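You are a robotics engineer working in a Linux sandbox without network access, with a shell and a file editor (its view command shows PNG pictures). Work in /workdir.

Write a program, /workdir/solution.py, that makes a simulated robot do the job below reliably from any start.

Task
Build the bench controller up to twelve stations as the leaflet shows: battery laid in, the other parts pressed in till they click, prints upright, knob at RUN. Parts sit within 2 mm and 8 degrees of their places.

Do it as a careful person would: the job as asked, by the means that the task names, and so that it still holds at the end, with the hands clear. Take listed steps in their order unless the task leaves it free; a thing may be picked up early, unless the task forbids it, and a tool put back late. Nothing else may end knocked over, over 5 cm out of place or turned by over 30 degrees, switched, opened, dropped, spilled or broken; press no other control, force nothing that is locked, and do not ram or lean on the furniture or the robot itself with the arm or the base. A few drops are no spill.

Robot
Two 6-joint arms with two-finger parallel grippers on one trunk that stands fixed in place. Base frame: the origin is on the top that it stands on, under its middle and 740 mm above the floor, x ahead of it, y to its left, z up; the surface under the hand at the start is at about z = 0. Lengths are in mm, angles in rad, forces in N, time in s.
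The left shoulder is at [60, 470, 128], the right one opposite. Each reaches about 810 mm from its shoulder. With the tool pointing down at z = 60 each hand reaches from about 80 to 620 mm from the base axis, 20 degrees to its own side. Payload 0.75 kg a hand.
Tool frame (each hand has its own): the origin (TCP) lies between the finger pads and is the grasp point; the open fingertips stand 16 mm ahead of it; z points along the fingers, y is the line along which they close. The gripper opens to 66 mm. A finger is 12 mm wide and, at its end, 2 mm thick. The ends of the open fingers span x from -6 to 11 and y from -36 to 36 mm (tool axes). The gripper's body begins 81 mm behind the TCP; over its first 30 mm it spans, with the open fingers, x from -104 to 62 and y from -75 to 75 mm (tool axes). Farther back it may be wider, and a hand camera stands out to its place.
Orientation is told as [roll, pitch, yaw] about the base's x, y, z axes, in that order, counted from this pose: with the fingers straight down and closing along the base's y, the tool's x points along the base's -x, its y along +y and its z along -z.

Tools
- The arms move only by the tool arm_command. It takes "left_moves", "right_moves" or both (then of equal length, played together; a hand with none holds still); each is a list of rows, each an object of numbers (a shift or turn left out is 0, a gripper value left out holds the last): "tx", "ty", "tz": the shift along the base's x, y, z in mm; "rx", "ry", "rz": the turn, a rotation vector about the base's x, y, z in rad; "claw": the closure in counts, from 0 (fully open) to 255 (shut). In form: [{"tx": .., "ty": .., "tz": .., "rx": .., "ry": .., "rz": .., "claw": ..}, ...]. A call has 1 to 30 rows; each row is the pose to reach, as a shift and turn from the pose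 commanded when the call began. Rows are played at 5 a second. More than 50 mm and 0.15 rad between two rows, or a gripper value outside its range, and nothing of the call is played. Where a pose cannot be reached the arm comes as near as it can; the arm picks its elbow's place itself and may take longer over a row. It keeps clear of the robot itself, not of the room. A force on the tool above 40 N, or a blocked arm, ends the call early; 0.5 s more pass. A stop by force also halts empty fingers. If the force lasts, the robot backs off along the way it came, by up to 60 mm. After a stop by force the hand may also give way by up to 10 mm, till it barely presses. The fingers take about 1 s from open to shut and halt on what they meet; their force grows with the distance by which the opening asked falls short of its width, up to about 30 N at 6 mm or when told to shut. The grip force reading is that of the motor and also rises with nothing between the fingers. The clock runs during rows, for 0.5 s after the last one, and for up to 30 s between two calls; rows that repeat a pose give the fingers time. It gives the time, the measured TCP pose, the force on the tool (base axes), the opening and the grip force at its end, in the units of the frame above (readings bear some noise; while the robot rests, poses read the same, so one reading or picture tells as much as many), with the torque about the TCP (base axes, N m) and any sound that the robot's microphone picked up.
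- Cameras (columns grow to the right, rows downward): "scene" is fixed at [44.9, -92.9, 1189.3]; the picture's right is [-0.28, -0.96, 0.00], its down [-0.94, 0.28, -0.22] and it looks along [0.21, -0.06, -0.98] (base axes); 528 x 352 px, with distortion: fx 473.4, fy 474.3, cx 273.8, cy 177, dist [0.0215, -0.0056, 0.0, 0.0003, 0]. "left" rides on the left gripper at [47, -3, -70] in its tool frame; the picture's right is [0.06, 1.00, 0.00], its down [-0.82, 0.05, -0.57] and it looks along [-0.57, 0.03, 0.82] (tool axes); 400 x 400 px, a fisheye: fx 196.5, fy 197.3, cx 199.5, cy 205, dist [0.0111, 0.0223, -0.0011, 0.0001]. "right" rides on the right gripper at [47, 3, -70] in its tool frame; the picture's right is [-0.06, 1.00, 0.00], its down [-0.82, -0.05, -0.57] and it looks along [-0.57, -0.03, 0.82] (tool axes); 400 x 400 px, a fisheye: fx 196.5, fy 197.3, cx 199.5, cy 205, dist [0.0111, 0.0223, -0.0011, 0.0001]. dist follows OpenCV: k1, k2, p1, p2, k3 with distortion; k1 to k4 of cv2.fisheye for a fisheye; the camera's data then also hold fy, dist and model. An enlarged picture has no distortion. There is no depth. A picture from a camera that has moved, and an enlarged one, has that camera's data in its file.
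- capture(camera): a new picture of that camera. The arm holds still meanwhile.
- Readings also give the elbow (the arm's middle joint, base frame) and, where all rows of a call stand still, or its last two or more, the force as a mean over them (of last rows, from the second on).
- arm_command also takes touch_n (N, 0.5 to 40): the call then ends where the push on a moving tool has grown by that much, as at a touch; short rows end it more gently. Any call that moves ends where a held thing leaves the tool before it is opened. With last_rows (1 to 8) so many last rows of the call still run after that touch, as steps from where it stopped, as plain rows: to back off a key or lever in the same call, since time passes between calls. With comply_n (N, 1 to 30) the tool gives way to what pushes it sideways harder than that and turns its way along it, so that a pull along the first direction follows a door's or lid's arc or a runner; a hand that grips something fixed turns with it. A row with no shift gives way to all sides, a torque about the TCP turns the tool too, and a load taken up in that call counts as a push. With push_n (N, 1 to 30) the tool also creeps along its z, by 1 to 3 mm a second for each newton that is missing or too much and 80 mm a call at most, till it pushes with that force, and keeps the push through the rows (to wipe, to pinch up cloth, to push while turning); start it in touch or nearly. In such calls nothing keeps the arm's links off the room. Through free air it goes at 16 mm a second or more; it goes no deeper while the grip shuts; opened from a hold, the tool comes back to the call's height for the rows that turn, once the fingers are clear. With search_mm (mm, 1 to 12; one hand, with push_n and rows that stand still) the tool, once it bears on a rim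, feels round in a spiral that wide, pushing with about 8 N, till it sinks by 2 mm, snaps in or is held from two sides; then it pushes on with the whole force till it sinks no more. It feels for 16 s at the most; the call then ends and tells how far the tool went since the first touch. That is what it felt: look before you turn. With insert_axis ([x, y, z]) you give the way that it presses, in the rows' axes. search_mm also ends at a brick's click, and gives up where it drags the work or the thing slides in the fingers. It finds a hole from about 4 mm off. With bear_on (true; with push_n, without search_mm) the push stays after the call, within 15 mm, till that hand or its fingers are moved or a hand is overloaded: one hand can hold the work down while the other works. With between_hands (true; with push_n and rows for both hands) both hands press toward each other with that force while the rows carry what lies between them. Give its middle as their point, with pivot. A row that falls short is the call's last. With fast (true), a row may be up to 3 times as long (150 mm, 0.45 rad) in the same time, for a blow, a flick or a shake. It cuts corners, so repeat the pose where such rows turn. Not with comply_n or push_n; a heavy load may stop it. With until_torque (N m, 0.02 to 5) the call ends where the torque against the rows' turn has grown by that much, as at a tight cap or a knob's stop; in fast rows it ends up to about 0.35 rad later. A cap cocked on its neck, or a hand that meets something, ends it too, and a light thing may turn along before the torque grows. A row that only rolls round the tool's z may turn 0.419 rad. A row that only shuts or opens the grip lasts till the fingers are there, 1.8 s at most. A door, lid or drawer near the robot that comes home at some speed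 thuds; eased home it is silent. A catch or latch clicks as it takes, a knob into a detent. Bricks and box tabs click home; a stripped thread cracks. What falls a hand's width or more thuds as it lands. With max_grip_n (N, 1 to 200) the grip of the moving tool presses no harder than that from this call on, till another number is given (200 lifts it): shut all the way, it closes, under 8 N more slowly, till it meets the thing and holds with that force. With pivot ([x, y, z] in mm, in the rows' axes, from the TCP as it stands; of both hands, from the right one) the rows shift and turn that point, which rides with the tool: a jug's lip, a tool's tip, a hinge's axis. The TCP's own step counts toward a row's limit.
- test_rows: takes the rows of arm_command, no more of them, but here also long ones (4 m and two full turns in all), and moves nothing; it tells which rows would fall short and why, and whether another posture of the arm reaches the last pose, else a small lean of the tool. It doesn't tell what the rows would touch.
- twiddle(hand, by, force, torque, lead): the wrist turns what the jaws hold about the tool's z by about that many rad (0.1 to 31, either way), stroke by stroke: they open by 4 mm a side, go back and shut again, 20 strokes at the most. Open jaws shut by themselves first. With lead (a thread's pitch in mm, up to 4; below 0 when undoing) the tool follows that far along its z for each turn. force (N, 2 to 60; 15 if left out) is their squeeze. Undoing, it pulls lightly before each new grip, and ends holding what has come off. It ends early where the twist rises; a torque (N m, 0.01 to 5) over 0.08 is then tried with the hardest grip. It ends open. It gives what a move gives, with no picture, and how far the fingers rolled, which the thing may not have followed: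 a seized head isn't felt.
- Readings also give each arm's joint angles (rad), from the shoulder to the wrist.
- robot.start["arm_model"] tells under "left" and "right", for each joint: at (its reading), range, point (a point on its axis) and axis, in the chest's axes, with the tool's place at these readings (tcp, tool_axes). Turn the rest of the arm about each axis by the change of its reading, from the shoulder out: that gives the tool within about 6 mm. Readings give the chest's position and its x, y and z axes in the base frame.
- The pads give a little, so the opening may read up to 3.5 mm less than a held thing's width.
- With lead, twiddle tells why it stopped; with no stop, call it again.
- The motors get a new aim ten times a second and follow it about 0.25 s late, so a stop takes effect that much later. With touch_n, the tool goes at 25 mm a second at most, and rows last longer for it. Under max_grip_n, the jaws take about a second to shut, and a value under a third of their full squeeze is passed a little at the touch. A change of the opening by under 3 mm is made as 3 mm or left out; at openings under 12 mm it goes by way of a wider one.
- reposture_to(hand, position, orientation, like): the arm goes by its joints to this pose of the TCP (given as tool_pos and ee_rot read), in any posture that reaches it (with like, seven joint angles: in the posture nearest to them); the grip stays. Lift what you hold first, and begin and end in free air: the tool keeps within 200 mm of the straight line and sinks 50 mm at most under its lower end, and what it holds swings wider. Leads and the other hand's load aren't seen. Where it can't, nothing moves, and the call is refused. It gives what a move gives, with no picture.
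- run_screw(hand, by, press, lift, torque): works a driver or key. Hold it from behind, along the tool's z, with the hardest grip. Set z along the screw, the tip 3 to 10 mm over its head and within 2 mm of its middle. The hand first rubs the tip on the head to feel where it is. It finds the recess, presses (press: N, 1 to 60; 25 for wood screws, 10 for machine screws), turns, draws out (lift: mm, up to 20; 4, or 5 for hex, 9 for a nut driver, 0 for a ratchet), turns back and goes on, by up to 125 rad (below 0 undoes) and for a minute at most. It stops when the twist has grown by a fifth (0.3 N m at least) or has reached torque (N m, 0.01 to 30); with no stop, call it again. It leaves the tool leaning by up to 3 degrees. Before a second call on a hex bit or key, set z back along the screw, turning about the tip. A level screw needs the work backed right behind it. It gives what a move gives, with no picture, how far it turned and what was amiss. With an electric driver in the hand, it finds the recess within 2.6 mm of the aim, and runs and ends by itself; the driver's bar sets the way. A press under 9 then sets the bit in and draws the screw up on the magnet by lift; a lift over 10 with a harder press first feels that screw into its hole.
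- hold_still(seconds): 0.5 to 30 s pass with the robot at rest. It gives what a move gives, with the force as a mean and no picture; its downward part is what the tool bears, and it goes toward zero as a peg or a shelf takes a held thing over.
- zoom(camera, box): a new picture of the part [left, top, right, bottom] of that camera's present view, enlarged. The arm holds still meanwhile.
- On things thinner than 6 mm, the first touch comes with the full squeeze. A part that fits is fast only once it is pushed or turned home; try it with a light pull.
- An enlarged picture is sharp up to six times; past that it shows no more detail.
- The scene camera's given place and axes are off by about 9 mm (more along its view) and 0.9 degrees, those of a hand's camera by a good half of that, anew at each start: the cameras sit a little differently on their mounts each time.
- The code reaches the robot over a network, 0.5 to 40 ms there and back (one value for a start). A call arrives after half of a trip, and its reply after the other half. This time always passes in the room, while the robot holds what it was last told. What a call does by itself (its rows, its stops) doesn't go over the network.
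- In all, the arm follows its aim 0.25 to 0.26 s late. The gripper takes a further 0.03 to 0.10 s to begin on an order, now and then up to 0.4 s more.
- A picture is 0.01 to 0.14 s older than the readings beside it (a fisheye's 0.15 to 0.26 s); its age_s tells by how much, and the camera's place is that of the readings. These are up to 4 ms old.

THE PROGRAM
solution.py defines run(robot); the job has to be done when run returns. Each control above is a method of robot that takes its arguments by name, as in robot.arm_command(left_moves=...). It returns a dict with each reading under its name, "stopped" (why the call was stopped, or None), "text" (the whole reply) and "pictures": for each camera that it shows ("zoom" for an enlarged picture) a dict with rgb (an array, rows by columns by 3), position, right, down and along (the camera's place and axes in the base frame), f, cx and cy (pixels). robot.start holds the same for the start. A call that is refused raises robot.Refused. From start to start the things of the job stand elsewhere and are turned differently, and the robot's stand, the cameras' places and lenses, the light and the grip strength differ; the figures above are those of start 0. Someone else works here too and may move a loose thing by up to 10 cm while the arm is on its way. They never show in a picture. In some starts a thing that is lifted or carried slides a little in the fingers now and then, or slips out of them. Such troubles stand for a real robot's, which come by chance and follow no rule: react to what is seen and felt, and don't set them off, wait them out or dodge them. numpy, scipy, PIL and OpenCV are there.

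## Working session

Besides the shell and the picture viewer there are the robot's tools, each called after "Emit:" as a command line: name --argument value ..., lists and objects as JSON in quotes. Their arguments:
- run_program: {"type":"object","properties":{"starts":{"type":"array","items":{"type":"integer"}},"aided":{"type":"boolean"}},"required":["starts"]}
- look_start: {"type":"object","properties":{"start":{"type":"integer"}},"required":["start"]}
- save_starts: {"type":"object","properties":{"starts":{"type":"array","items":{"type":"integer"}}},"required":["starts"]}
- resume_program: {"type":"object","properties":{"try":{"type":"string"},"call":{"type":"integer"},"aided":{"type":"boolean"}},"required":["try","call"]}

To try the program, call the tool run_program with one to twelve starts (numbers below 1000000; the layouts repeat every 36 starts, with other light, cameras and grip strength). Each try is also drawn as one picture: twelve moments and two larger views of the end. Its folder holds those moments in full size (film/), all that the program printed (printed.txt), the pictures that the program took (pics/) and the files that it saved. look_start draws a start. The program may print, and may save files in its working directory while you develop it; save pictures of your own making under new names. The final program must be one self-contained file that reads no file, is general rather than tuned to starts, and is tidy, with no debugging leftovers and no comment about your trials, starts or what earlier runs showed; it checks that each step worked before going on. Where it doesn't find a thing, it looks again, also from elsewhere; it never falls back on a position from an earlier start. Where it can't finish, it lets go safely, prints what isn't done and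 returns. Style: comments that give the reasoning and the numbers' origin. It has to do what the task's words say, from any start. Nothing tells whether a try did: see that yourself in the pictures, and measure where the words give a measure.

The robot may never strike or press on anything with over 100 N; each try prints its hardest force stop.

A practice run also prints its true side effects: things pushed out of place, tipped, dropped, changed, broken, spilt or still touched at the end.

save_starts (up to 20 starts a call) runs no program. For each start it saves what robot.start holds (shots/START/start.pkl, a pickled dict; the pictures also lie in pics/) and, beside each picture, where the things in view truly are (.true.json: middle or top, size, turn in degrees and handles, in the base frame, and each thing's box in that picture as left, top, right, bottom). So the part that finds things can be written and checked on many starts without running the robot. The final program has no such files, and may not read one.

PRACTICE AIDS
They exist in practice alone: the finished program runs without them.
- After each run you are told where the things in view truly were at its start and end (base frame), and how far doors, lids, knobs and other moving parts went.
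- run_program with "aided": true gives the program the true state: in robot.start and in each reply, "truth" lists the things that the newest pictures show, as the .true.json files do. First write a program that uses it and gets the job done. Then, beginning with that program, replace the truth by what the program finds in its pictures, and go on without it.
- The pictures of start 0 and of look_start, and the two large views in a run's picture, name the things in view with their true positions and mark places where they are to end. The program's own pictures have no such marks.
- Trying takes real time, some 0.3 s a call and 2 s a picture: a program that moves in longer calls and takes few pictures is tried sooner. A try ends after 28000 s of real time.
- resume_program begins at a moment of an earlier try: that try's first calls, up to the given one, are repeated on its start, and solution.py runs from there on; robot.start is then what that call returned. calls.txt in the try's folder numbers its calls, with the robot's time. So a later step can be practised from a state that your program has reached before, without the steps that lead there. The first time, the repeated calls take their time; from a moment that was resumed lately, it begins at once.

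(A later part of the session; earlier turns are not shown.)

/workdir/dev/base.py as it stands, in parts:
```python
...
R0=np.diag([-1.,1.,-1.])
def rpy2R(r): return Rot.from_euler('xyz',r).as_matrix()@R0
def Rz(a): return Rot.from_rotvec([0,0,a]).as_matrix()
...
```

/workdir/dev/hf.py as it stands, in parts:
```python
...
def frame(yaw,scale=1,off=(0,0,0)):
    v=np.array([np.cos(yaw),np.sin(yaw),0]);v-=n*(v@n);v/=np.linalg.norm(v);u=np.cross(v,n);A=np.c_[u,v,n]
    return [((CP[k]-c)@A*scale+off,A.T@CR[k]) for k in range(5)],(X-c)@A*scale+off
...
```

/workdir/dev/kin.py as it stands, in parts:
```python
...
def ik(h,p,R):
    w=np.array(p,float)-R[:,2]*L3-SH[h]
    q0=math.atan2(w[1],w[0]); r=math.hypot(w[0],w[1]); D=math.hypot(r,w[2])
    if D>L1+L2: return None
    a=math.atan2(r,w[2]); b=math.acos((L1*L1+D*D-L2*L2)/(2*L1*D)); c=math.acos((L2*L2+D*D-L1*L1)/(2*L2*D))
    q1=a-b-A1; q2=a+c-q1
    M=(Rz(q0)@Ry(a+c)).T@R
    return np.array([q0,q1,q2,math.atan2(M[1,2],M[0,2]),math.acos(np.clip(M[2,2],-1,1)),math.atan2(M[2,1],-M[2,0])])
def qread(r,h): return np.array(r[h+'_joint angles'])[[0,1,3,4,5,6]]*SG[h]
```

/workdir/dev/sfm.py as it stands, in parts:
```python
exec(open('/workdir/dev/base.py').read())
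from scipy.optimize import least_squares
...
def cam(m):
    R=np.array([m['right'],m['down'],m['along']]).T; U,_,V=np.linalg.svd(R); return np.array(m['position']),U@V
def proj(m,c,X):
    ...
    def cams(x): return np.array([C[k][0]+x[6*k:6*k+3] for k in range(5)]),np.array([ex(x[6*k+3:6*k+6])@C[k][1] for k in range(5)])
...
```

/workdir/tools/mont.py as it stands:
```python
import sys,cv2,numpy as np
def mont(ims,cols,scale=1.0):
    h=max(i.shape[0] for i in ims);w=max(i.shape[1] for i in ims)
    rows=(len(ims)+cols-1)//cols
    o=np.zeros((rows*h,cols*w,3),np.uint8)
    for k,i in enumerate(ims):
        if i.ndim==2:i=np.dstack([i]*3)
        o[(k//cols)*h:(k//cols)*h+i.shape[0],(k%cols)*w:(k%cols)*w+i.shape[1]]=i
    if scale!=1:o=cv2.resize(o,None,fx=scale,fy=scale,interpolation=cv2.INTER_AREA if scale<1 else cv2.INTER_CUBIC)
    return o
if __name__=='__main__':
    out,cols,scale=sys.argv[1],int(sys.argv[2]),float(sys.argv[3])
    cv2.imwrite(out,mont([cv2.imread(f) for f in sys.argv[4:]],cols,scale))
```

View /workdir/tmp/m.png

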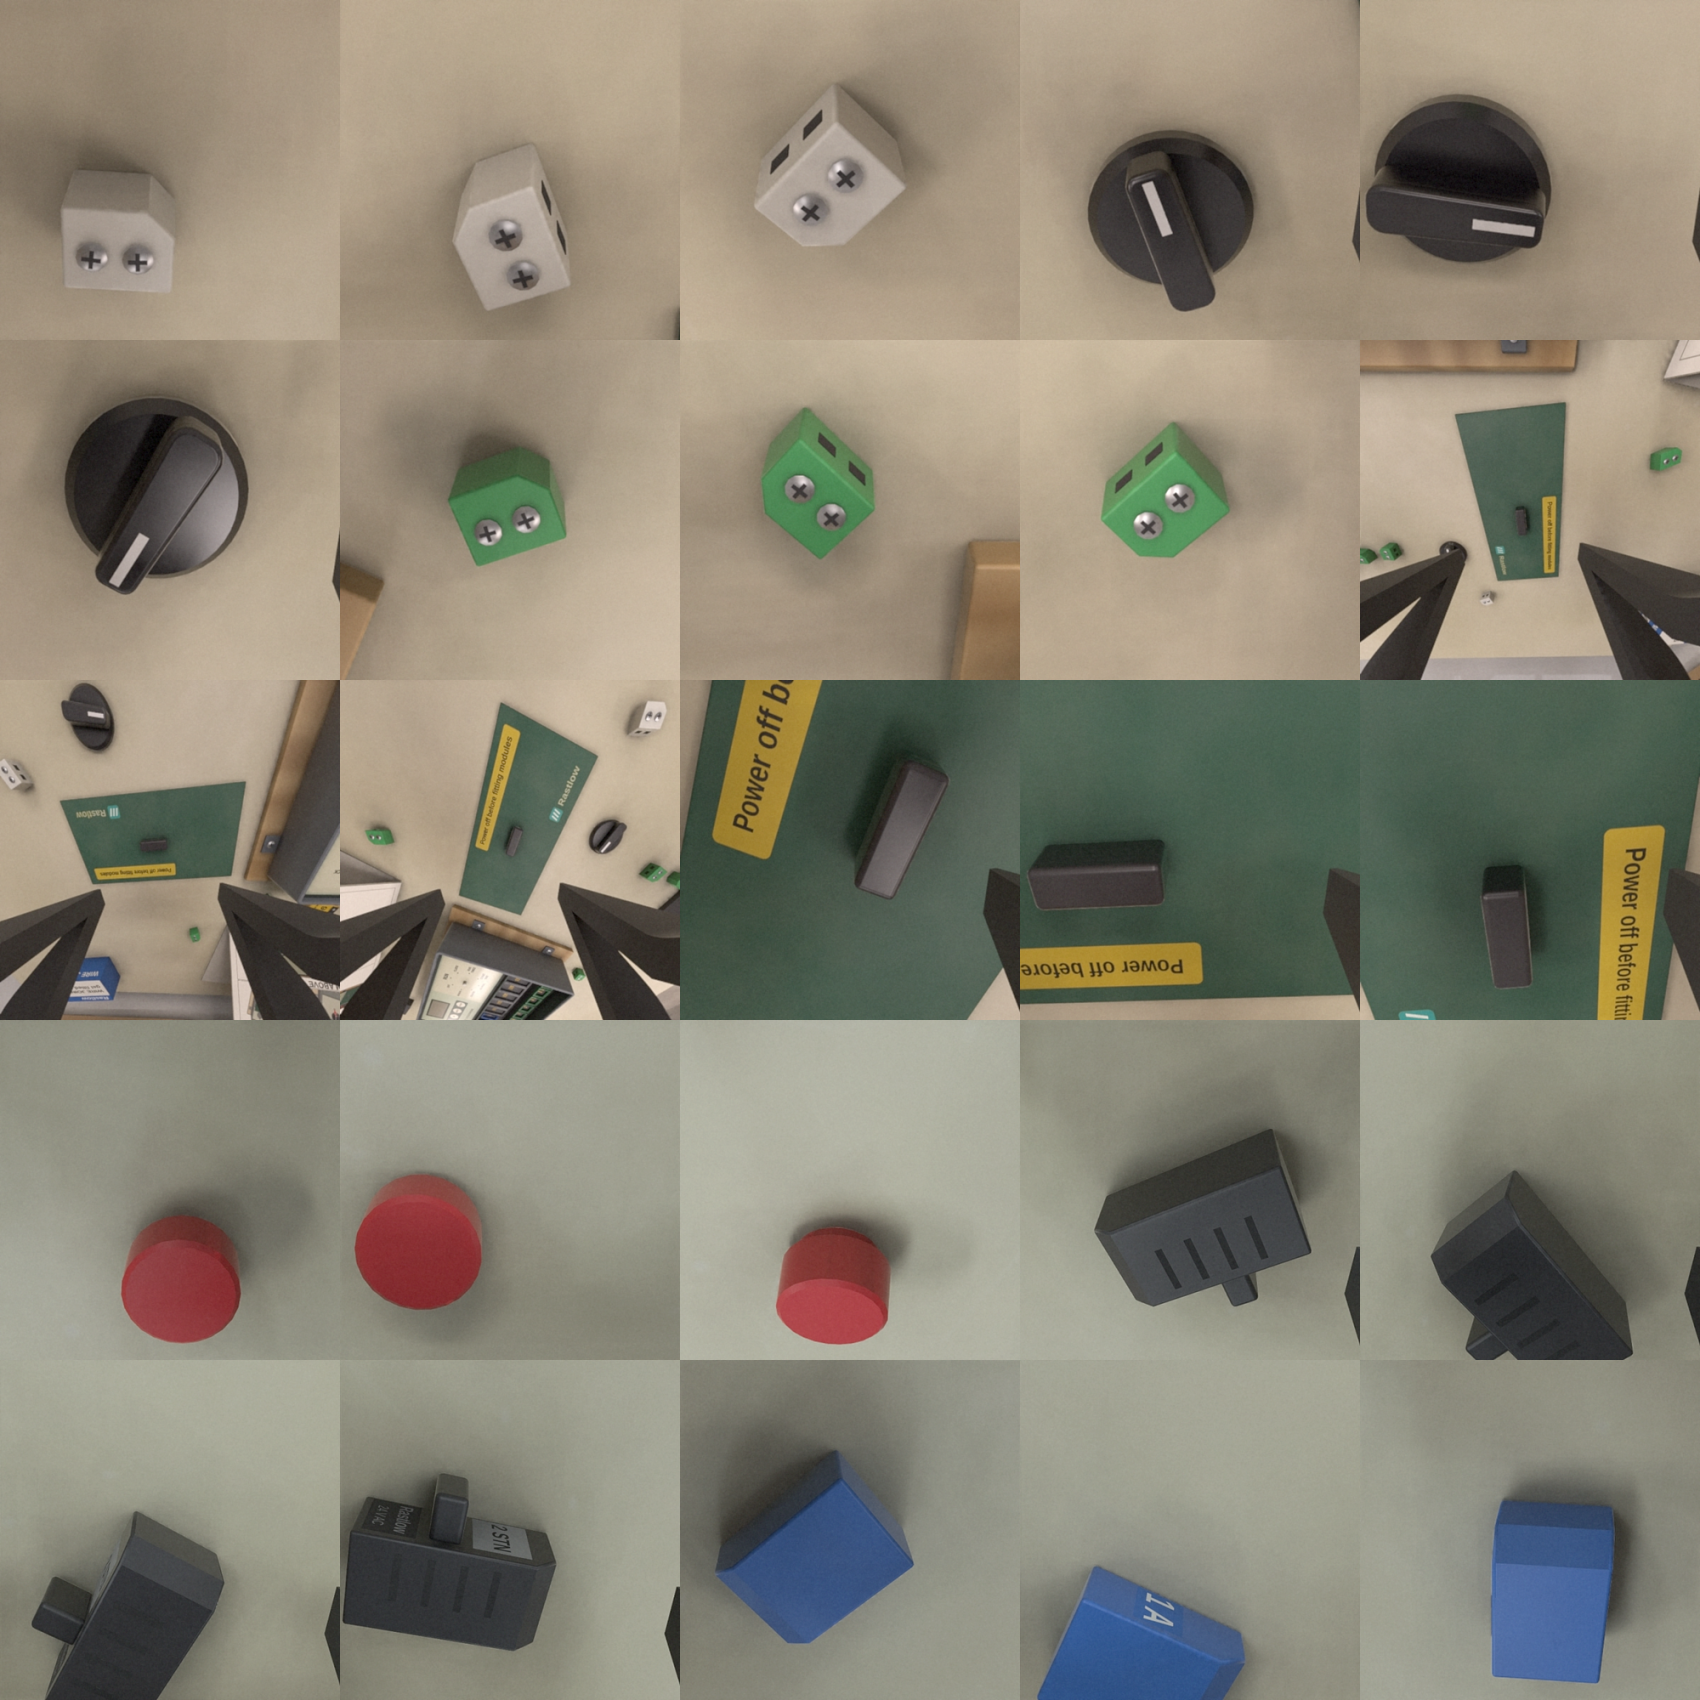

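View /workdir/tmp/m2.png

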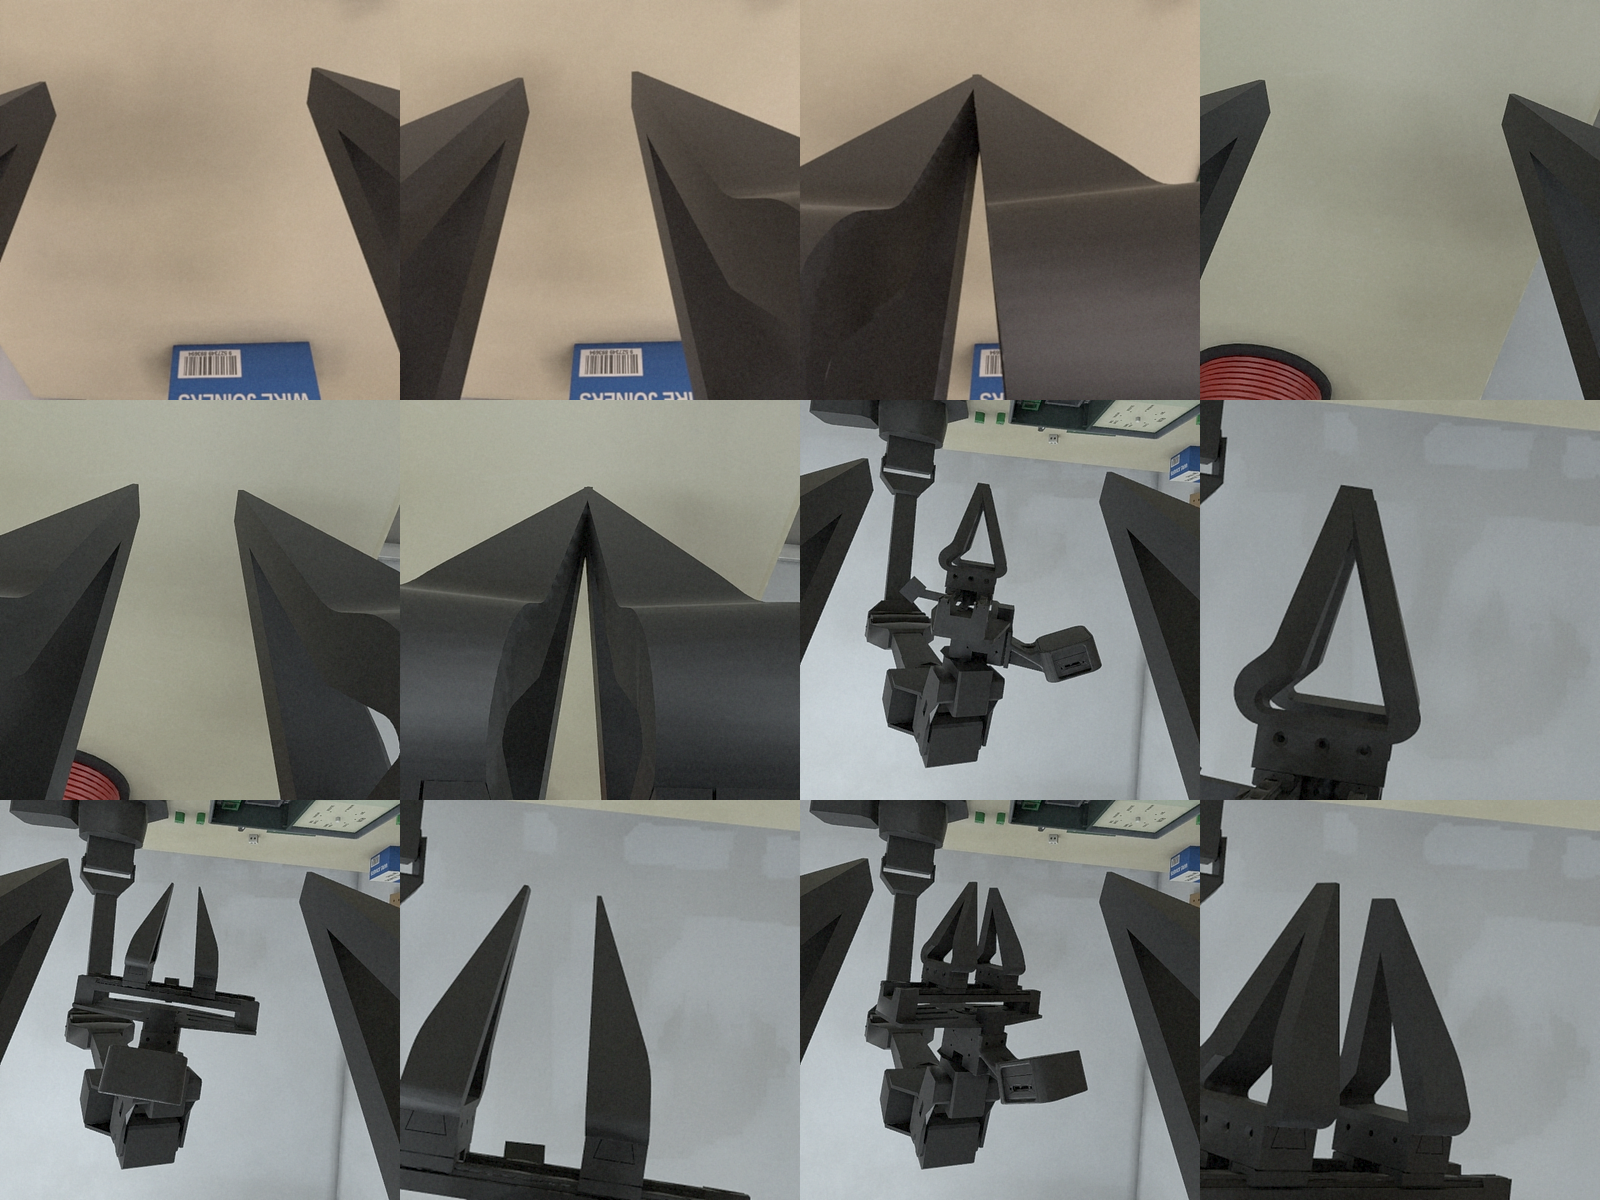

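```bash
cd /workdir; mkdir -p src; cat > src/00_head.py <<'E'
"""Builds the twelve-station bench controller with two soft arms and their hand cameras."""
import itertools
import math

import cv2
import numpy as np
from scipy import ndimage
from scipy.optimize import least_squares

# ---------------------------------------------------------------------------------------------
# Geometry. Poses are 4 x 4 matrices; lengths are in mm and angles in rad.
# ---------------------------------------------------------------------------------------------

DEG = math.pi / 180
EX, EY, EZ = np.eye(3)


def turn(vector):
    """The rotation matrix of a rotation vector."""
    return cv2.Rodrigues(np.asarray(vector, float))[0]


def rotvec(R):
    """The rotation vector of a rotation matrix."""
    v = np.array([R[2, 1] - R[1, 2], R[0, 2] - R[2, 0], R[1, 0] - R[0, 1]]) / 2
    sine, cosine = np.linalg.norm(v), (R[0, 0] + R[1, 1] + R[2, 2] - 1) / 2
    if sine < 1e-4:
        return v if cosine > 0 else cv2.Rodrigues(np.array(R[:3, :3]))[0].ravel()
    return v * math.atan2(sine, cosine) / sine


def pose(p=(0, 0, 0), R=None):
    T = np.eye(4)
    T[:3, 3] = p
    if R is not None:
        T[:3, :3] = R
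    return T


def inv(T):
    return pose(-T[:3, 3] @ T[:3, :3], T[:3, :3].T)


def apply(T, points):
    return np.asarray(points) @ T[:3, :3].T + T[:3, 3]


def step(x):
    """The pose of six numbers: a shift and a rotation vector."""
    return pose(x[:3], turn(x[3:]))


def unstep(T):
    return np.concatenate([T[:3, 3], rotvec(T)])


def raised(T, height):
    return pose(EZ * height) @ T


def unit(v):
    v = np.asarray(v, float)
    return v / np.maximum(np.linalg.norm(v, axis=-1, keepdims=True), 1e-12)


def stiffness(sigmas, frame=np.eye(4)):
    """Weights (6 x 6) that hold a body to a pose with these spreads, given in another frame.

    frame is the body's pose in that other frame; the spreads are three shifts and three turns
    about its origin.
    """
    R, p = frame[:3, :3], frame[:3, 3]
    carry = np.block([[R, np.cross(p, R.T).T], [np.zeros((3, 3)), R]])
    return carry / np.asarray(sigmas, float)[:, None]


E
cat > src/10_shapes.py <<'E'
# ---------------------------------------------------------------------------------------------
# Shapes: convex solids with flat prints on them, and the edges that a camera sees of them.
# ---------------------------------------------------------------------------------------------

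def rect(x, y, width, depth):
    return np.array([[-1, -1], [1, -1], [1, 1], [-1, 1]]) * [width / 2, depth / 2] + [x, y]


def circle(x, y, diameter, sides=24):
    a = np.arange(sides) * 2 * math.pi / sides
    return np.c_[np.cos(a), np.sin(a)] * diameter / 2 + [x, y]


def keyed(width, depth, cut):
    """A rectangle with its back right corner cut off, as the plug-in parts are keyed."""
    x, y = width / 2, depth / 2
    return np.array([[-x, -y], [x, -y], [x, y - cut], [x - cut, y], [-x, y]])


def level(outline, z):
    return np.c_[outline, np.full(len(outline), float(z))]


def face_normal(corners):
    return unit(np.cross(corners, np.roll(corners, -1, 0)).sum(0))


class Solid:
    """A convex body between two anticlockwise rings of corners; rounding is its edges' radius."""

    def __init__(self, low, high, colour=None, rounding=0.0):
        n = len(low)
        self.colour, self.rounding = colour, rounding
        self.corners = np.vstack([low, high])
        self.faces = [np.array([low[i], low[(i + 1) % n], high[(i + 1) % n], high[i]])
                      for i in range(n)] + [low[::-1], high]
        self.normals = np.array([face_normal(f) for f in self.faces])
        self.offsets = (self.corners @ self.normals.T).max(0)
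        self.edges = []
        for i in range(n):
            j, side = (i + 1) % n, self.normals[i]
            self.edges += [(low[i], low[j], side, self.normals[n]),
                           (high[i], high[j], side, self.normals[n + 1]),
                           (low[i], high[i], side, self.normals[i - 1])]

    def hides(self, points, eye, grow=-0.15):
        """Which points it hides from the eye, when grown by that much on all sides."""
        outside = points @ self.normals.T - (self.offsets + grow)
        rate = (eye - points) @ self.normals.T
        cross = -outside / np.where(np.abs(rate) < 1e-9, 1e-9, rate)
        enter = np.where(rate < 0, cross, 0).max(1, initial=0)
        leave = np.where(rate >= 0, cross, 1).min(1, initial=1)
        return enter < leave


def prism(outline, z0, z1, colour=None, rounding=0.0):
    return Solid(level(outline, z0), level(outline, z1), colour, rounding)


class Print:
    """A flat patch, anticlockwise from outside. contrast: its colour less that around it."""

    def __init__(self, corners, contrast, colour=None, tag=None):
        self.corners, self.contrast, self.colour, self.tag = corners, unit(contrast), colour, tag
        self.normal = face_normal(corners)


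class Shape:
    """Solids and prints, with their edges cut into pieces about `spacing` long."""

    def __init__(self, solids, prints=(), spacing=2.5, screens=()):
        self.solids, self.prints, self.screens = list(solids), list(prints), list(screens)
        self.corners = np.vstack([s.corners for s in self.solids])
        self.middle = (self.corners.min(0) + self.corners.max(0)) / 2
        self.radius = np.linalg.norm(self.corners - self.middle, axis=1).max()
        lines = [(a, b, n1, n2, s.rounding, np.zeros(3), '')
                 for s in self.solids for a, b, n1, n2 in s.edges]
        lines += [(a, b, p.normal, p.normal, 0.0, p.contrast, p.tag or '')
                  for p in self.prints for a, b in zip(p.corners, np.roll(p.corners, -1, 0))]
        pieces = []
        for a, b, n1, n2, rounding, contrast, tag in lines:
            along, length = unit(b - a), np.linalg.norm(b - a)
            straight = max(0.85 * length - 2 * rounding, 0.5 * length)  # corners blur
            count = max(1, round(straight / spacing))
            axis = (a + b) / 2 - rounding * (n1 + n2) / (1 + n1 @ n2)
            pieces += [(axis + along * straight * ((k + 0.5) / count - 0.5), along,
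                        straight / count, n1, n2, rounding, contrast, tag) for k in range(count)]
        (self.axis, self.along, self.length, self.n1, self.n2, self.rounding, self.contrast,
         self.tag) = map(np.array, zip(*pieces))
        self.printed = self.contrast.any(1)
        # The facets of a round side meet at under 25 degrees and show only as its outline.
        self.sharp = self.printed | ((self.n1 * self.n2).sum(1) < math.cos(25 * DEG))

    def edges_from(self, eye):
        """The edge pieces that show: their numbers, middles, outward normals, and if outline."""
        ray = unit(eye - self.axis)
        f1, f2 = (ray * self.n1).sum(1), (ray * self.n2).sum(1)
        outline = (f1 > 0) != (f2 > 0)
        # A crease of a face seen nearly edge-on would be mixed up with the outline beside it.
        k = np.flatnonzero(outline | (self.sharp & (np.minimum(f1, f2) > 0.12)))
        outline, mean = outline[k], unit(self.n1[k] + self.n2[k])
        out = unit(np.cross(self.along[k], ray[k]))
        out[outline & ((out * mean).sum(1) < 0)] *= -1
        points = self.axis[k] + self.rounding[k, None] * np.where(outline[:, None], out, mean)
        shown = np.ones(len(k), bool)
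        for solid in self.screens or (self.solids if len(self.solids) > 1 else []):
            shown &= ~solid.hides(points, eye)
        return k[shown], points[shown], out[shown], outline[shown]


E
cat > src/20_housing.py <<'E'
# ---------------------------------------------------------------------------------------------
# The housing, measured by triangulation with the hand cameras. Its frame: the origin on the
# bench under its middle, x to the right as its prints read, y to the back, z up.
# ---------------------------------------------------------------------------------------------

LIGHTER, DARKER = np.ones(3), -np.ones(3)
HOUSING_SIZE = (294, 226)
RIM_Z, PANEL_Z = 85.0, 78.2
SOCKET_DEPTH, SOCKET_MARGIN = 6.0, 7.2  # a socket is 3 mm of wall and 0.6 mm of play wider a side


def socket_prints(name, x, y, floor, size, contrast, pins):
    """A socket's rim, and its gold contacts, which show only while it is empty."""
    rim = rect(x, y, size[0] + SOCKET_MARGIN, size[1] + SOCKET_MARGIN)
    return [Print(level(rim, floor + SOCKET_DEPTH), contrast)] + [
        Print(level(rect(x + side * pin, y, 2.4, 8.2), floor + 0.2), (1, 0.8, 0.1), tag=name)
        for pin in pins for side in (-1, 1)]


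def housing_shape():
    prints = [Print(level(outline, PANEL_Z), contrast) for outline, contrast in
              [(rect(34, 57.5, 208, 93), LIGHTER), (rect(-18, 80.9, 64, 34), DARKER),
               (rect(-18, 80.9, 57, 28.2), LIGHTER), (rect(-18, 45.9, 96, 22.1), DARKER)]
              + [(circle(-54.5 + 24.3 * i, 46, 16.1, 16), LIGHTER) for i in range(4)]
              + [(circle(x, y, 2.6, 4), DARKER) for x, y in circle(88, 58, 46.3, 8)]]
    prints.append(Print(level(rect(49, -36, 179.2, 51.2), 52), LIGHTER))  # the six bays as one
    for i in range(6):
        x = -26 + 30 * i
        prints += socket_prints(f'bay {i + 1}', x, -36, 46, (22, 44), LIGHTER, (2.06, 6.17))[1:]
        prints += socket_prints(f'terminal {i + 1}', x, -83, 58, (20, 16), (-0.5, 1, 0), (3.68,))
    prints += socket_prints('fuse', -56, -36, 46, (16, 30), (-0.5, 0, 1), (3,))
    prints += socket_prints('common terminal', -56, -83, 58, (20, 16), LIGHTER, (3.68,))
    prints += socket_prints('sensor link', -110, 3, 68, (22, 16), (1, 0.3, 0), (4,))
    prints += socket_prints('battery', -110, 66.5, 68, (26, 48), LIGHTER, ())
    for i, y in enumerate((-44, -86)):
        prints += [Print(level(circle(-110, y, 27.2), 73), LIGHTER),
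                   Print(level(circle(-110, y, 19.3), 71.8), DARKER, tag=f'cap {i + 1}')]
    walls = [rect(0, -110.5, 294, 5), rect(0, 111.5, 294, 3), rect(-145.5, 0, 3, 226),
             rect(145, 0, 4, 226), rect(34, 5, 224, 3), rect(-76.2, -52, 3, 116)]
    screens = [prism(w, 0, RIM_Z - 0.5) for w in walls] + [
        prism(rect(34, 58, 216, 100), 0, 78), prism(rect(-110, 0, 68, 220), 0, 68),
        prism(rect(34, -83, 210, 23), 0, 58)]
    return Shape([prism(rect(0, 0, *HOUSING_SIZE), 12, RIM_Z + 0.4, rounding=1.2)], prints, 6, screens)


HOUSING = housing_shape()


E
cat > src/30_vision.py <<'E'
# ---------------------------------------------------------------------------------------------
# Measuring a shape's pose in a picture by its edges.
# ---------------------------------------------------------------------------------------------

class Picture:
    """An enlarged picture, which is free of distortion; camera is its pose in the base frame."""

    def __init__(self, data, camera):
        self.rgb = data['rgb'].astype(np.float32)
        self.f, self.centre = data['f'], np.array([data['cx'], data['cy']])
        self.size = np.array(self.rgb.shape[1::-1])
        self.camera = camera

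    def project(self, points):
        """Pixels of points that are given in the camera's frame."""
        return points[..., :2] / np.maximum(points[..., 2:], 1e-3) * self.f + self.centre

    def pixels(self, points):
        """Pixels of points that are given in the base frame."""
        return self.project(apply(inv(self.camera), points))

    def holds(self, pixels, margin=2):
        return ((pixels >= margin) & (pixels <= self.size - 1 - margin)).all(-1)

    def on_level(self, pixels, z):
        """Where the rays through these pixels meet the height z."""
        flat = (np.asarray(pixels) - self.centre) / self.f
        rays = np.concatenate([flat, np.ones_like(flat[..., :1])], -1) @ self.camera[:3, :3].T
        eye = self.camera[:3, 3]
        return eye + rays * (z - eye[2]) / np.minimum(rays[..., 2:], -1e-3)


def sample(image, pixels):
    pixels = pixels.astype(np.float32)
    return cv2.remap(image, pixels[..., 0], pixels[..., 1], cv2.INTER_LINEAR,
                     borderMode=cv2.BORDER_REPLICATE)


class Edges:
    """The edge pieces of a shape at pose T that lie in a picture.

    blockers are (solid, pose) pairs that may stand in the way; prints whose tag is in `covered`
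    are left out.
    """

    def __init__(self, picture, shape, T, blockers=(), covered=()):
        seen = inv(picture.camera) @ T
        k, points, out, outline = shape.edges_from(inv(seen)[:3, 3])
        in_camera = apply(seen, points)
        keep = picture.holds(picture.project(in_camera)) & (in_camera[:, 2] > 20)
        if covered:
            keep &= ~np.isin(shape.tag[k], list(covered))
        for solid, place in blockers:
            back = inv(place)
            keep &= ~solid.hides(apply(back @ T, points), apply(back, picture.camera[:3, 3]), 0.5)
        self.picture, self.shape = picture, shape
        self.index, self.points, self.outline = k[keep], points[keep], outline[keep]
        self.pixels = picture.project(in_camera[keep])
        half = shape.along[self.index] * shape.length[self.index, None] / 2
        self.half = picture.project(apply(seen, self.points + half)) - self.pixels
        self.normal = unit(self.half[:, ::-1] * [1, -1])
        outward = picture.project(apply(seen, self.points + 0.1 * out[keep])) - self.pixels
        self.normal[(self.normal * outward).sum(1) < 0] *= -1

    def candidates(self, reach, most=4):
        """Offsets (px) and strengths (0 to 1) of the clearest steps across each piece."""
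        across = np.arange(-math.ceil(reach) - 3, math.ceil(reach) + 4)
        line = self.pixels[:, None] + across[:, None] * self.normal[:, None]
        profile = np.mean([sample(self.picture.rgb, line + t * self.half[:, None])
                           for t in np.linspace(-0.86, 0.86, 7)], 0)
        fall = -ndimage.gaussian_filter1d(profile, 1.0, axis=1, order=1, mode='nearest')
        contrast = self.shape.contrast[self.index]
        slope = np.where(contrast.any(1)[:, None], (fall * contrast[:, None]).sum(2),
                         np.linalg.norm(fall, axis=2))
        a, b, c = slope[:, 1:-3], slope[:, 2:-2], slope[:, 3:-1]
        # Grain and soft shadows give slopes of about a grey level a pixel, more where it is bright.
        floor = 1.2 + 0.012 * profile[:, 2:-2].mean(2)
        clear = np.where((b > a) & (b >= c) & (b > 0), b / floor, 0)
        offset = across[2:-2] + 0.5 * (a - c) / np.minimum(a - 2 * b + c, -1e-6)
        best = np.argsort(-clear, 1)[:, :most]
        clear, offset = np.take_along_axis(clear, best, 1), np.take_along_axis(offset, best, 1)
        # Sharpening leaves faint echoes beside a strong step, so each counts against the strongest.
        strength = clear ** 2 / (clear ** 2 + 1 + (0.25 * clear[:, :1]) ** 2)
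        return np.where(clear > 0, offset, 0), strength


class Fit:
    """A shape's pose in the base frame as found in one picture.

    support is the share of its edges that were found, count how many were looked for, and
    information the inverse covariance that they give, for a step in the shape's own frame.
    """

    def __init__(self, T, support=0.0, count=0, information=None, edges=None, found=None):
        self.T, self.support, self.count = T, support, count
        self.information, self.edges, self.found = information, edges, found


def fit_edges(picture, shape, T, hold, reach, blockers=(), covered=(), prior=None):
    """Moves the pose T till the shape's edges lie on the picture's.

    The search begins `reach` pixels to either side and narrows by halves. Each piece is drawn
    to all steps near it by their likelihood, so clutter and missing edges do little harm.
    `hold` (see stiffness) ties the result to `prior`, or to T.
    """
    prior, to_camera = T if prior is None else prior, inv(picture.camera)
    while True:
        edges = Edges(picture, shape, T, blockers, covered)
        if len(edges.index) < 8:
            return Fit(T)
        offset, strength = edges.candidates(reach + 1)
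        for spread in np.maximum(reach * np.array([0.6, 0.5, 0.4, 0.3]), 0.6):
            seen = to_camera @ T
            X = apply(seen, edges.points)
            miss = offset - ((picture.project(X) - edges.pixels) * edges.normal).sum(1)[:, None]
            like = strength * np.exp(-0.5 * (miss / spread) ** 2)
            share = like / (like.sum(1, keepdims=True) + 0.15)
            depth = -(edges.normal * X[:, :2]).sum(1) / X[:, 2]
            push = np.c_[edges.normal, depth] * (picture.f / X[:, 2:]) @ seen[:3, :3]
            # Pieces of one edge err together, so none is trusted to better than a pixel.
            noise = max(spread, 1.0)
            J = np.c_[push, np.cross(edges.points, push)] / noise
            information = (J * share.sum(1)[:, None]).T @ J
            pull = J.T @ (share * miss).sum(1) / noise - hold.T @ hold @ unstep(inv(prior) @ T)
            T = T @ step(np.linalg.solve(information + hold.T @ hold, pull))
        if reach <= 2:
            # The shapes are true to about 0.15 mm.
            slack = np.hypot(0.8, 0.15 * picture.f / X[:, 2:])
            found = (strength * np.exp(-0.5 * (miss / slack) ** 2)).max(1)
            return Fit(T, found.mean(), len(found), information, edges, found)
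        reach = max(reach / 2, 2)


E
cat > dev/lib.py <<'E'
import glob,pickle,sys,time
sys.path.insert(0,'/workdir/tools')
from mont import mont
exec(open('/workdir/dev/base.py').read()); exec(open('/workdir/dev/kin.py').read())
for _f in sorted(glob.glob('/workdir/src/*.py')): exec(compile(open(_f).read(),_f,'exec'))
def campose(m):
    R=np.array([m['right'],m['down'],m['along']]).T; U,_,V=np.linalg.svd(R); return pose(m['position'],U@V)
def draw(pic,fits,s=1.0,gamma=0.7,text=None):
    im=cv2.resize((255*(np.clip(pic.rgb[...,::-1],0,255)/255.)**gamma).astype(np.uint8),None,fx=s,fy=s,interpolation=cv2.INTER_CUBIC)
    for f in fits if isinstance(fits,(list,tuple)) else [fits]:
        if f is None or f.edges is None: continue
        e=f.edges; px=pic.pixels(apply(f.T,e.points))
        for p,h,g in zip(px,e.half,f.found):
            a=((p-h*.6+.5)*s-.5)*16;b=((p+h*.6+.5)*s-.5)*16
            cv2.line(im,tuple(int(v) for v in a),tuple(int(v) for v in b),(0,255,255) if g>.4 else (255,0,255),1,cv2.LINE_AA,4)
    if text: cv2.putText(im,text,(3,14),0,0.45,(0,0,0),3);cv2.putText(im,text,(3,14),0,0.45,(255,255,255),1)
    return im
E
cat > dev/t.py <<'E'
exec(open('dev/lib.py').read())
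L=pickle.load(open('runs/006_start36/log.pkl','rb'))
M=pickle.load(open('tmp/mos.pkl','rb'));C=pickle.load(open('tmp/cams.pkl','rb'))
H=campose(M[1])@inv(pose(*C[1]));print(unstep(H))
h='right';ims=[];q0=ik(h,[340,-170,200],R0);first=None
for e in L:
    if e['tag']=='stair':
        m=e['r']['pictures']['zoom'];pic=Picture(m,campose(m));t=time.time()
        f=fit_edges(pic,HOUSING,H,stiffness([20,20,20,.1,.1,.1]),16 if first is None else 6);H=f.T
        if first is None: first=H;ims.append(draw(pic,f,2))
        r=e['last'];Tm=pose(r[h+'_tool_pos'],rpy2R(r[h+'_ee_rot']));mount=pose([48.6,3.1,-70.1],np.eye(3))
        if len(ims)==1: mount0=inv(Tm)@pic.camera;ims.append(ims[0])
        Tt=first@inv(H)@pic.camera@inv(mount0)
        qc=ik(h,*e['cmd'][h]);q=qread(r,h);qt=ik(h,Tt[:3,3],Tt[:3,:3])
        print('%.2f %d %.2fs'%(f.support,f.count,time.time()-t),((qc-q0)*1e3).round(),((q-qc)*1e3).round(),((qt-q)*1e3).round(),(Tt[:3,3]-Tm[:3,3]).round(1))
cv2.imwrite('tmp/m.png',ims[0])
E
python3 dev/t.py
```

```text
[ 343.65 -167.37    3.18   -0.05    0.04   -1.62]
0.86 518 0.04s [2. 3. 4. 4. 4. 6.] [ 0. -1.  0. -2. 18.  1.] [ 1.  0. -0. -1. -1.  2.] [0. 0. 0.]
0.86 517 0.02s [ 4.  6.  8.  8.  8. 12.] [-2. -2. -4. -3. 14. -3.] [ 1.  0. -0. -0. -0.  2.] [ 0.   0.2 -0. ]
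0.86 500 0.02s [ 6.  9. 12. 12. 12. 18.] [ 1. -1. -8. -7. 12. -4.] [ 0.  0. -1.  1.  1.  2.] [ 0.1  0.4 -0.3]
0.87 471 0.01s [ 8. 12. 16. 16. 16. 24.] [ -1.  -3. -10.   0.  10.  -3.] [ 1.  1. -0. -1. -1.  2.] [-0.1  0.6  0.1]
0.88 445 0.02s [10. 15. 20. 20. 20. 30.] [-1. -2. -9. -4. 11. -5.] [ 1. -3.  2.  1. -5.  1.] [0.  0.7 0.3]
0.88 440 0.01s [12. 18. 24. 24. 24. 36.] [ 1. -2. -9. -7. 10.  3.] [ 0. -2.  1.  2. -3.  1.] [-0.2 -0.1 -0.3]
0.88 438 0.01s [14. 21. 28. 28. 28. 42.] [ 0. -5. -3. -0.  6. -3.] [ 3. -2.  0. -1. -3.  4.] [-0.5  1.   0.3]
0.88 434 0.01s [16. 24. 32. 32. 32. 48.] [ 0. -6. -3. -2.  8. -4.] [ 2. -2.  2. -0. -5.  3.] [-0.8  1.2  0. ]
0.89 425 0.01s [18. 27. 36. 36. 36. 54.] [-2. -4. -7. -5. 11.  0.] [ 4. -3.  6.  1. -8.  4.] [-1.5  0.9 -0.4]
0.89 395 0.01s [20. 30. 40. 40. 40. 60.] [ 0. -3. -8. -9. 12. -4.] [ 3. -3.  5.  3. -7.  5.] [-1.3  0.9 -0.1]
0.89 392 0.01s [18. 27. 36. 36. 36. 54.] [ 3.  3. -4. -1. 18.  4.] [ 5. -4.  8.  1. -6.  4.] [-2.   0.6 -0.7]
0.89 391 0.01s [16. 24. 32. 32. 32. 48.] [ 2.  6. -2.  3. 22.  5.] [ 4. -4. 10.  2. -7.  4.] [-2.4  0.4 -1.3]
0.89 405 0.01s [14. 21. 28. 28. 28. 42.] [ 4.  9. -3. -2. 22.  4.] [ 4. -4.  9.  2. -6.  5.] [-2.2  0.4 -1.1]
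0.87 425 0.01s [12. 18. 24. 24. 24. 36.] [ 4. 12.  1.  2. 23. -1.] [ 5. -4.  7.  1. -5.  6.] [-2.4  0.9 -0.7]
0.88 425 0.01s [10. 15. 20. 20. 20. 30.] [ 3. 15.  5.  3. 16.  2.] [ 6. -4.  6.  1. -1.  5.] [-3.2  0.8 -0.5]
0.88 421 0.01s [ 8. 12. 16. 16. 16. 24.] [ 1. 18.  2.  5. 18.  4.] [ 6. -3. 10. -0. -4.  5.] [-2.8  0.4 -1.7]
0.89 423 0.01s [ 6.  9. 12. 12. 12. 18.] [ 3. 21.  6.  4. 14.  0.] [ 4. -2.  6.  1. -2.  3.] [-2.4  0.5 -0.6]
0.89 421 0.01s [ 4.  6.  8.  8.  8. 12.] [ 3. 24.  7.  2. 16.  4.] [ 4. -3.  6.  1. -4.  3.] [-2.1  0.7 -1. ]
0.88 427 0.01s [2. 3. 4. 4. 4. 6.] [ 2. 25.  4.  1. 18.  0.] [ 4. -2.  6.  1. -2.  2.] [-2.   0.3 -1.2]
0.87 457 0.01s [ 0.  0. -0. -0.  0.  0.] [ 4. 28. -1.  0. 22.  6.] [ 3. -1.  6.  0. -2.  1.] [-1.3 -0.1 -1.6]
0.86 493 0.01s [-2. -3. -4. -4. -4. -6.] [ 6. 28. -1. -3. 19.  3.] [2. 1. 2. 2. 1. 3.] [-1.2  0.2 -1. ]
0.86 509 0.01s [ -4.  -6.  -8.  -8.  -8. -12.] [ 3. 27.  2.  1. 20.  2.] [ 2.  2. -0.  1.  2.  1.] [-1.   0.5 -0.8]
0.85 540 0.01s [ -6.  -9. -12. -12. -12. -18.] [ 5. 29.  0. -2. 20. -1.] [-1.  4. -3.  2.  6.  3.] [-0.8  0.  -1.2]
0.85 567 0.01s [ -8. -12. -16. -16. -16. -24.] [ 5. 23.  4.  0. 15.  5.] [-2.  6. -5.  2.  7. -2.] [-0.   0.2 -0.8]
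0.86 581 0.01s [-10. -15. -20. -20. -20. -30.] [ 5. 24.  3.  1. 18.  1.] [-0.  7. -6.  2.  7. -1.] [ 0.2  0.4 -0.5]
0.86 599 0.01s [-12. -18. -24. -24. -24. -36.] [ 7. 26.  2.  0. 16.  5.] [-2.  6. -6.  1.  9. -3.] [ 0.3 -0.4 -1.4]
0.87 602 0.01s [-14. -21. -28. -28. -28. -42.] [ 6. 27. -1.  2. 20.  6.] [-3.  6. -5.  1.  7. -3.] [ 0.3 -0.4 -1.2]
0.88 602 0.01s [-16. -24. -32. -32. -32. -48.] [ 4. 28. -4.  2. 24. -2.] [ -2.  10. -10.   2.   9.   1.] [ 0.9  0.5 -0.9]
0.89 614 0.01s [-18. -27. -36. -36. -36. -54.] [  3.  31. -12.   3.  25.   4.] [-2.  8. -8.  1. 10. -3.] [ 0.7 -0.3 -1.6]
0.89 636 0.01s [-20. -30. -40. -40. -40. -60.] [ 3. 27. -8. -2. 20. -1.] [ -3.  12. -11.   3.  11.  -3.] [ 1.   0.2 -1.5]
0.89 661 0.02s [-18. -27. -36. -36. -36. -54.] [  1.  24. -10.  -8.  13.   2.] [ -4.  10. -14.   1.  11.  -4.] [ 2.  -0.2 -0.5]
0.89 639 0.01s [-16. -24. -32. -32. -32. -48.] [-1. 21. -8.  1.  9. -1.] [ -3.  10. -15.  -5.  10.  -3.] [3.  0.1 0.8]
0.88 617 0.01s [-14. -21. -28. -28. -28. -42.] [-1. 18. -5. -2.  6. -7.] [ -4.   8. -12.   0.  10.  -2.] [1.9 0.3 0. ]
0.88 608 0.01s [-12. -18. -24. -24. -24. -36.] [-3. 15. -7.  0.  9. -6.] [ -4.   9. -11.  -1.   8.  -1.] [ 1.8  0.  -0.7]
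0.88 606 0.01s [-10. -15. -20. -20. -20. -30.] [-4. 12. -2. -1.  7. -6.] [-4.  7. -9. -0.  6. -4.] [ 1.7  0.  -0.6]
0.86 621 0.01s [ -8. -12. -16. -16. -16. -24.] [ -6.   9.  -4.  -1.   7. -12.] [ -3.   7. -12.   0.   8.  -3.] [ 1.4  0.3 -0.1]
0.86 612 0.01s [ -6.  -9. -12. -12. -12. -18.] [-4.  6. -8.  2. 10. -4.] [ -2.   7. -10.  -1.   7.  -1.] [ 1.4 -0.  -0.4]
0.86 608 0.01s [ -4.  -6.  -8.  -8.  -8. -12.] [ -1.   3. -11.  -6.   9.  -5.] [-4.  7. -8.  2.  7. -2.] [ 1.4  0.3 -0.3]
0.85 601 0.01s [-2. -3. -4. -4. -4. -6.] [ -3.  -0. -11.   1.  10.  -4.] [-2.  6. -8. -0.  5. -0.] [ 1.1  0.5 -0. ]
0.85 586 0.01s [ 0. -0. -0. -0.  0.  0.] [ -3.   2. -10.  -3.  15.  -7.] [-2.  1. -6.  0. -2. -1.] [1.6 0.9 1.1]
0.85 558 0.01s [2. 3. 4. 4. 4. 6.] [ -3.   1. -14.  -1.  11.  -4.] [-2.  3. -4. -0.  4. -2.] [ 0.6 -0.1 -0.2]
0.86 533 0.01s [ 4.  6.  8.  8.  8. 12.] [ -4.   2. -14.  -5.  14.  -8.] [-0.  2. -5.  2.  2.  1.] [0.8 0.4 0.4]
0.86 515 0.01s [ 6.  9. 12. 12. 12. 18.] [  0.  -0. -15.  -7.  14.   0.] [-1.  2. -2.  1.  1.  1.] [ 0.2  0.6 -0.1]
0.87 480 0.01s [ 8. 12. 16. 16. 16. 24.] [ -2.  -3. -10.  -2.  10.  -4.] [ 1.  1. -1. -1. -0.  2.] [-0.3  0.3 -0.1]
0.88 443 0.01s [10. 15. 20. 20. 20. 30.] [ 1. -4. -7. -6.  9.  2.] [ 0. -2.  2.  1. -4.  3.] [-0.2  0.7  0.2]
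0.88 442 0.01s [12. 18. 24. 24. 24. 36.] [-1. -4. -6.  0.  5. -4.] [ 2. -1.  0. -1. -1.  4.] [-0.2  0.9  0.1]
0.88 437 0.01s [14. 21. 28. 28. 28. 42.] [  0.  -0. -10.  -2.   8.   4.] [ 1. -2.  4.  0. -4. -4.] [-0.5  0.2  0.1]
0.88 433 0.01s [16. 24. 32. 32. 32. 48.] [  0.   1. -14.  -4.  11.   1.] [ 3. -2.  5.  0. -5.  3.] [-1.1  0.7 -0.5]
0.88 431 0.01s [18. 27. 36. 36. 36. 54.] [  0.   1. -14.  -6.  11.  -3.] [ 4. -3.  6.  0. -7.  4.] [-1.2  1.1 -0.1]
0.89 396 0.01s [20. 30. 40. 40. 40. 60.] [ -2.  -2. -10.  -2.   8.  -4.] [ 4. -3.  6.  1. -7.  5.] [-1.6  0.9 -0.3]
```

View /workdir/tmp/m.png

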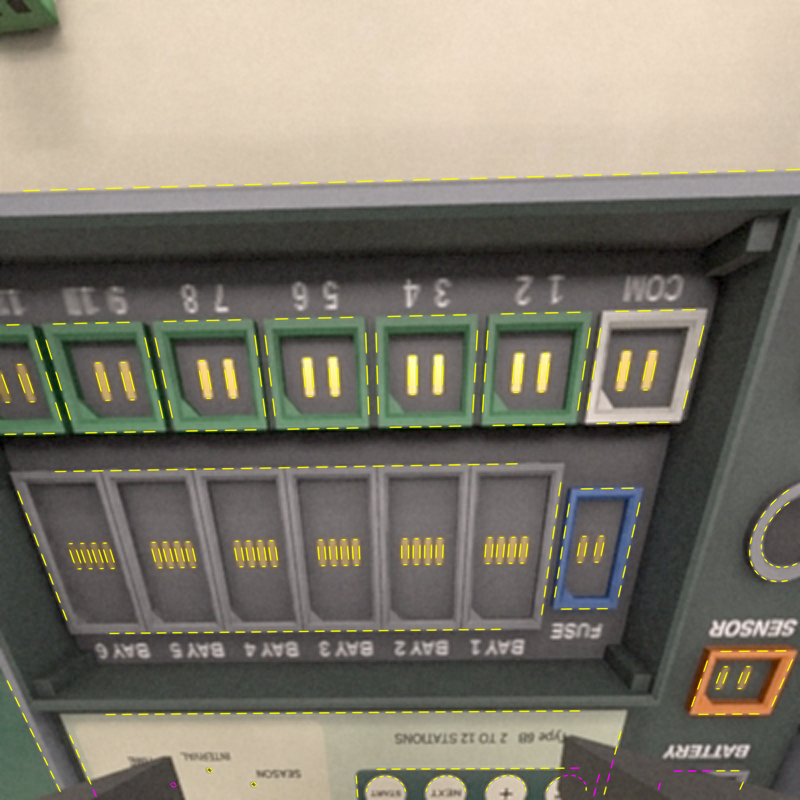

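```bash
cd /workdir; cat > src/32_findhousing.py <<'E'
def top_view(picture, T, size, scale):
    """The picture laid on the x-y plane of pose T (size in mm, scale in px/mm), and its mask."""
    u, v = np.meshgrid(*[(np.arange(round(s * scale)) + 0.5) / scale - s / 2 for s in size])
    pixels = picture.pixels(apply(T, np.dstack([u, v, 0 * u])))
    return sample(picture.rgb, np.clip(pixels, -9, 9999)), picture.holds(pixels, 0)


def find_housing(picture, blockers=()):
    """Finds the housing anywhere in front of the robot: a dark box with a light panel."""
    scale, plane = 0.25, pose((350, 0, PANEL_Z))
    view, mask = top_view(picture, plane, (900, 1300), scale)
    grey = np.log(view.mean(2) + 15)
    grey[~mask] = grey[mask].mean() if mask.any() else 0
    grey = cv2.GaussianBlur(grey, (0, 0), 1)
    patches = [(rect(0, 0, 330, 262), 0.5), (rect(0, 0, *HOUSING_SIZE), -1),
               (rect(34, 57.5, 208, 93), 2), (rect(-18, 45.9, 96, 22), 0), (rect(-18, 81, 64, 34), 0)]
    guesses = []
    for yaw in np.arange(0, 360, 6) * DEG:
        pattern = np.zeros((107, 107), np.float32)
        for outline, value in patches:
            corners = outline @ turn(EZ * yaw)[:2, :2].T * scale + 53
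            cv2.fillConvexPoly(pattern, np.round(corners * 8).astype(np.int32), value + 9, shift=3)
        pattern[pattern > 0] -= pattern[pattern > 0].mean()
        _, score, _, at = cv2.minMaxLoc(cv2.filter2D(grey, -1, pattern))
        shift = (np.array(at) + 0.5) / scale - (450, 650)
        guesses.append((score, plane @ pose((*shift, -PANEL_Z), turn(EZ * yaw))))
    fits = []
    for _, T in sorted(guesses, key=lambda g: -g[0])[:3]:
        pixel = picture.f / np.linalg.norm(T[:3, 3] - picture.camera[:3, 3])
        hold = stiffness([20, 20, 20, 0.06, 0.06, 0.1])
        rough = fit_edges(picture, HOUSING_OUTLINE, T, hold, max(20 * pixel, 6), blockers)
        fits.append(fit_edges(picture, HOUSING, rough.T, hold, 4, blockers))
    return max(fits, key=lambda fit: fit.support * fit.count)


E
python3 - <<'E'
s=open('/workdir/src/20_housing.py').read()
s=s.replace("HOUSING = housing_shape()\n","HOUSING = housing_shape()\nHOUSING_OUTLINE = Shape(HOUSING.solids, HOUSING.prints[:4], 6)  # nothing that repeats\n")
open('/workdir/src/20_housing.py','w').write(s)
E
cat > dev/t.py <<'E'
exec(open('dev/lib.py').read())
ims=[]
for i in range(18):
    m=pickle.load(open(f'shots/{i}/start.pkl','rb'))['pictures']['scene'];pic=Picture(m,campose(m));t=time.time()
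    f=find_housing(pic);x=unstep(f.T);print(i,x[:3].round(),round(x[5]/DEG+90,1),'%.2f %.2f'%(f.support,time.time()-t))
    H=pose([*x[:2],0],Rz(x[5]))
    v,k=top_view(pic,f.T@pose([0,100,0]),(1200,800),0.35);v[~k]=0;v=v[::-1,:,::-1].astype(np.uint8).copy()
    for u in range(-600,600,100):
        for w in range(-300,500,100): cv2.circle(v,(int((u+600)*.35),int((500-w)*.35)),1,(0,0,255),-1)
    ims.append(v)
cv2.imwrite('tmp/m.png',mont(ims[:16],4))
E
python3 dev/t.py
```

```text
0 [ 347. -152.   -9.] -0.5 0.57 0.22
1 [384. 634.   8.] 194.6 0.15 0.22
2 [ -2. 449.   9.] 177.7 0.17 0.22
3 [754. 555. -12.] -33.5 0.21 0.24
4 [ 373. -158.   -1.] -0.2 0.57 0.23
5 [362.  48.  -1.] -0.8 0.53 0.22
6 [284.  73. -14.] 182.0 0.22 0.22
7 [-82. 327.  -3.] -69.7 0.12 0.22
8 [  19. -298.    0.] 68.3 0.13 0.21
9 [557. 565.  -6.] -22.3 0.20 0.22
10 [  92. -449.   16.] -1.4 0.17 0.21
11 [398. 407. -24.] 212.9 0.17 0.21
12 [ 477. -452.  -37.] 204.8 0.17 0.21
13 [ 97. 442.  11.] -0.1 0.13 0.21
14 [357. 111. -22.] -0.6 0.53 0.22
15 [ 472. -526.   -8.] 210.6 0.17 0.21
16 [400. 446.  33.] 245.1 0.20 0.20
17 [647. 616.  -6.] 185.2 0.15 0.21
```

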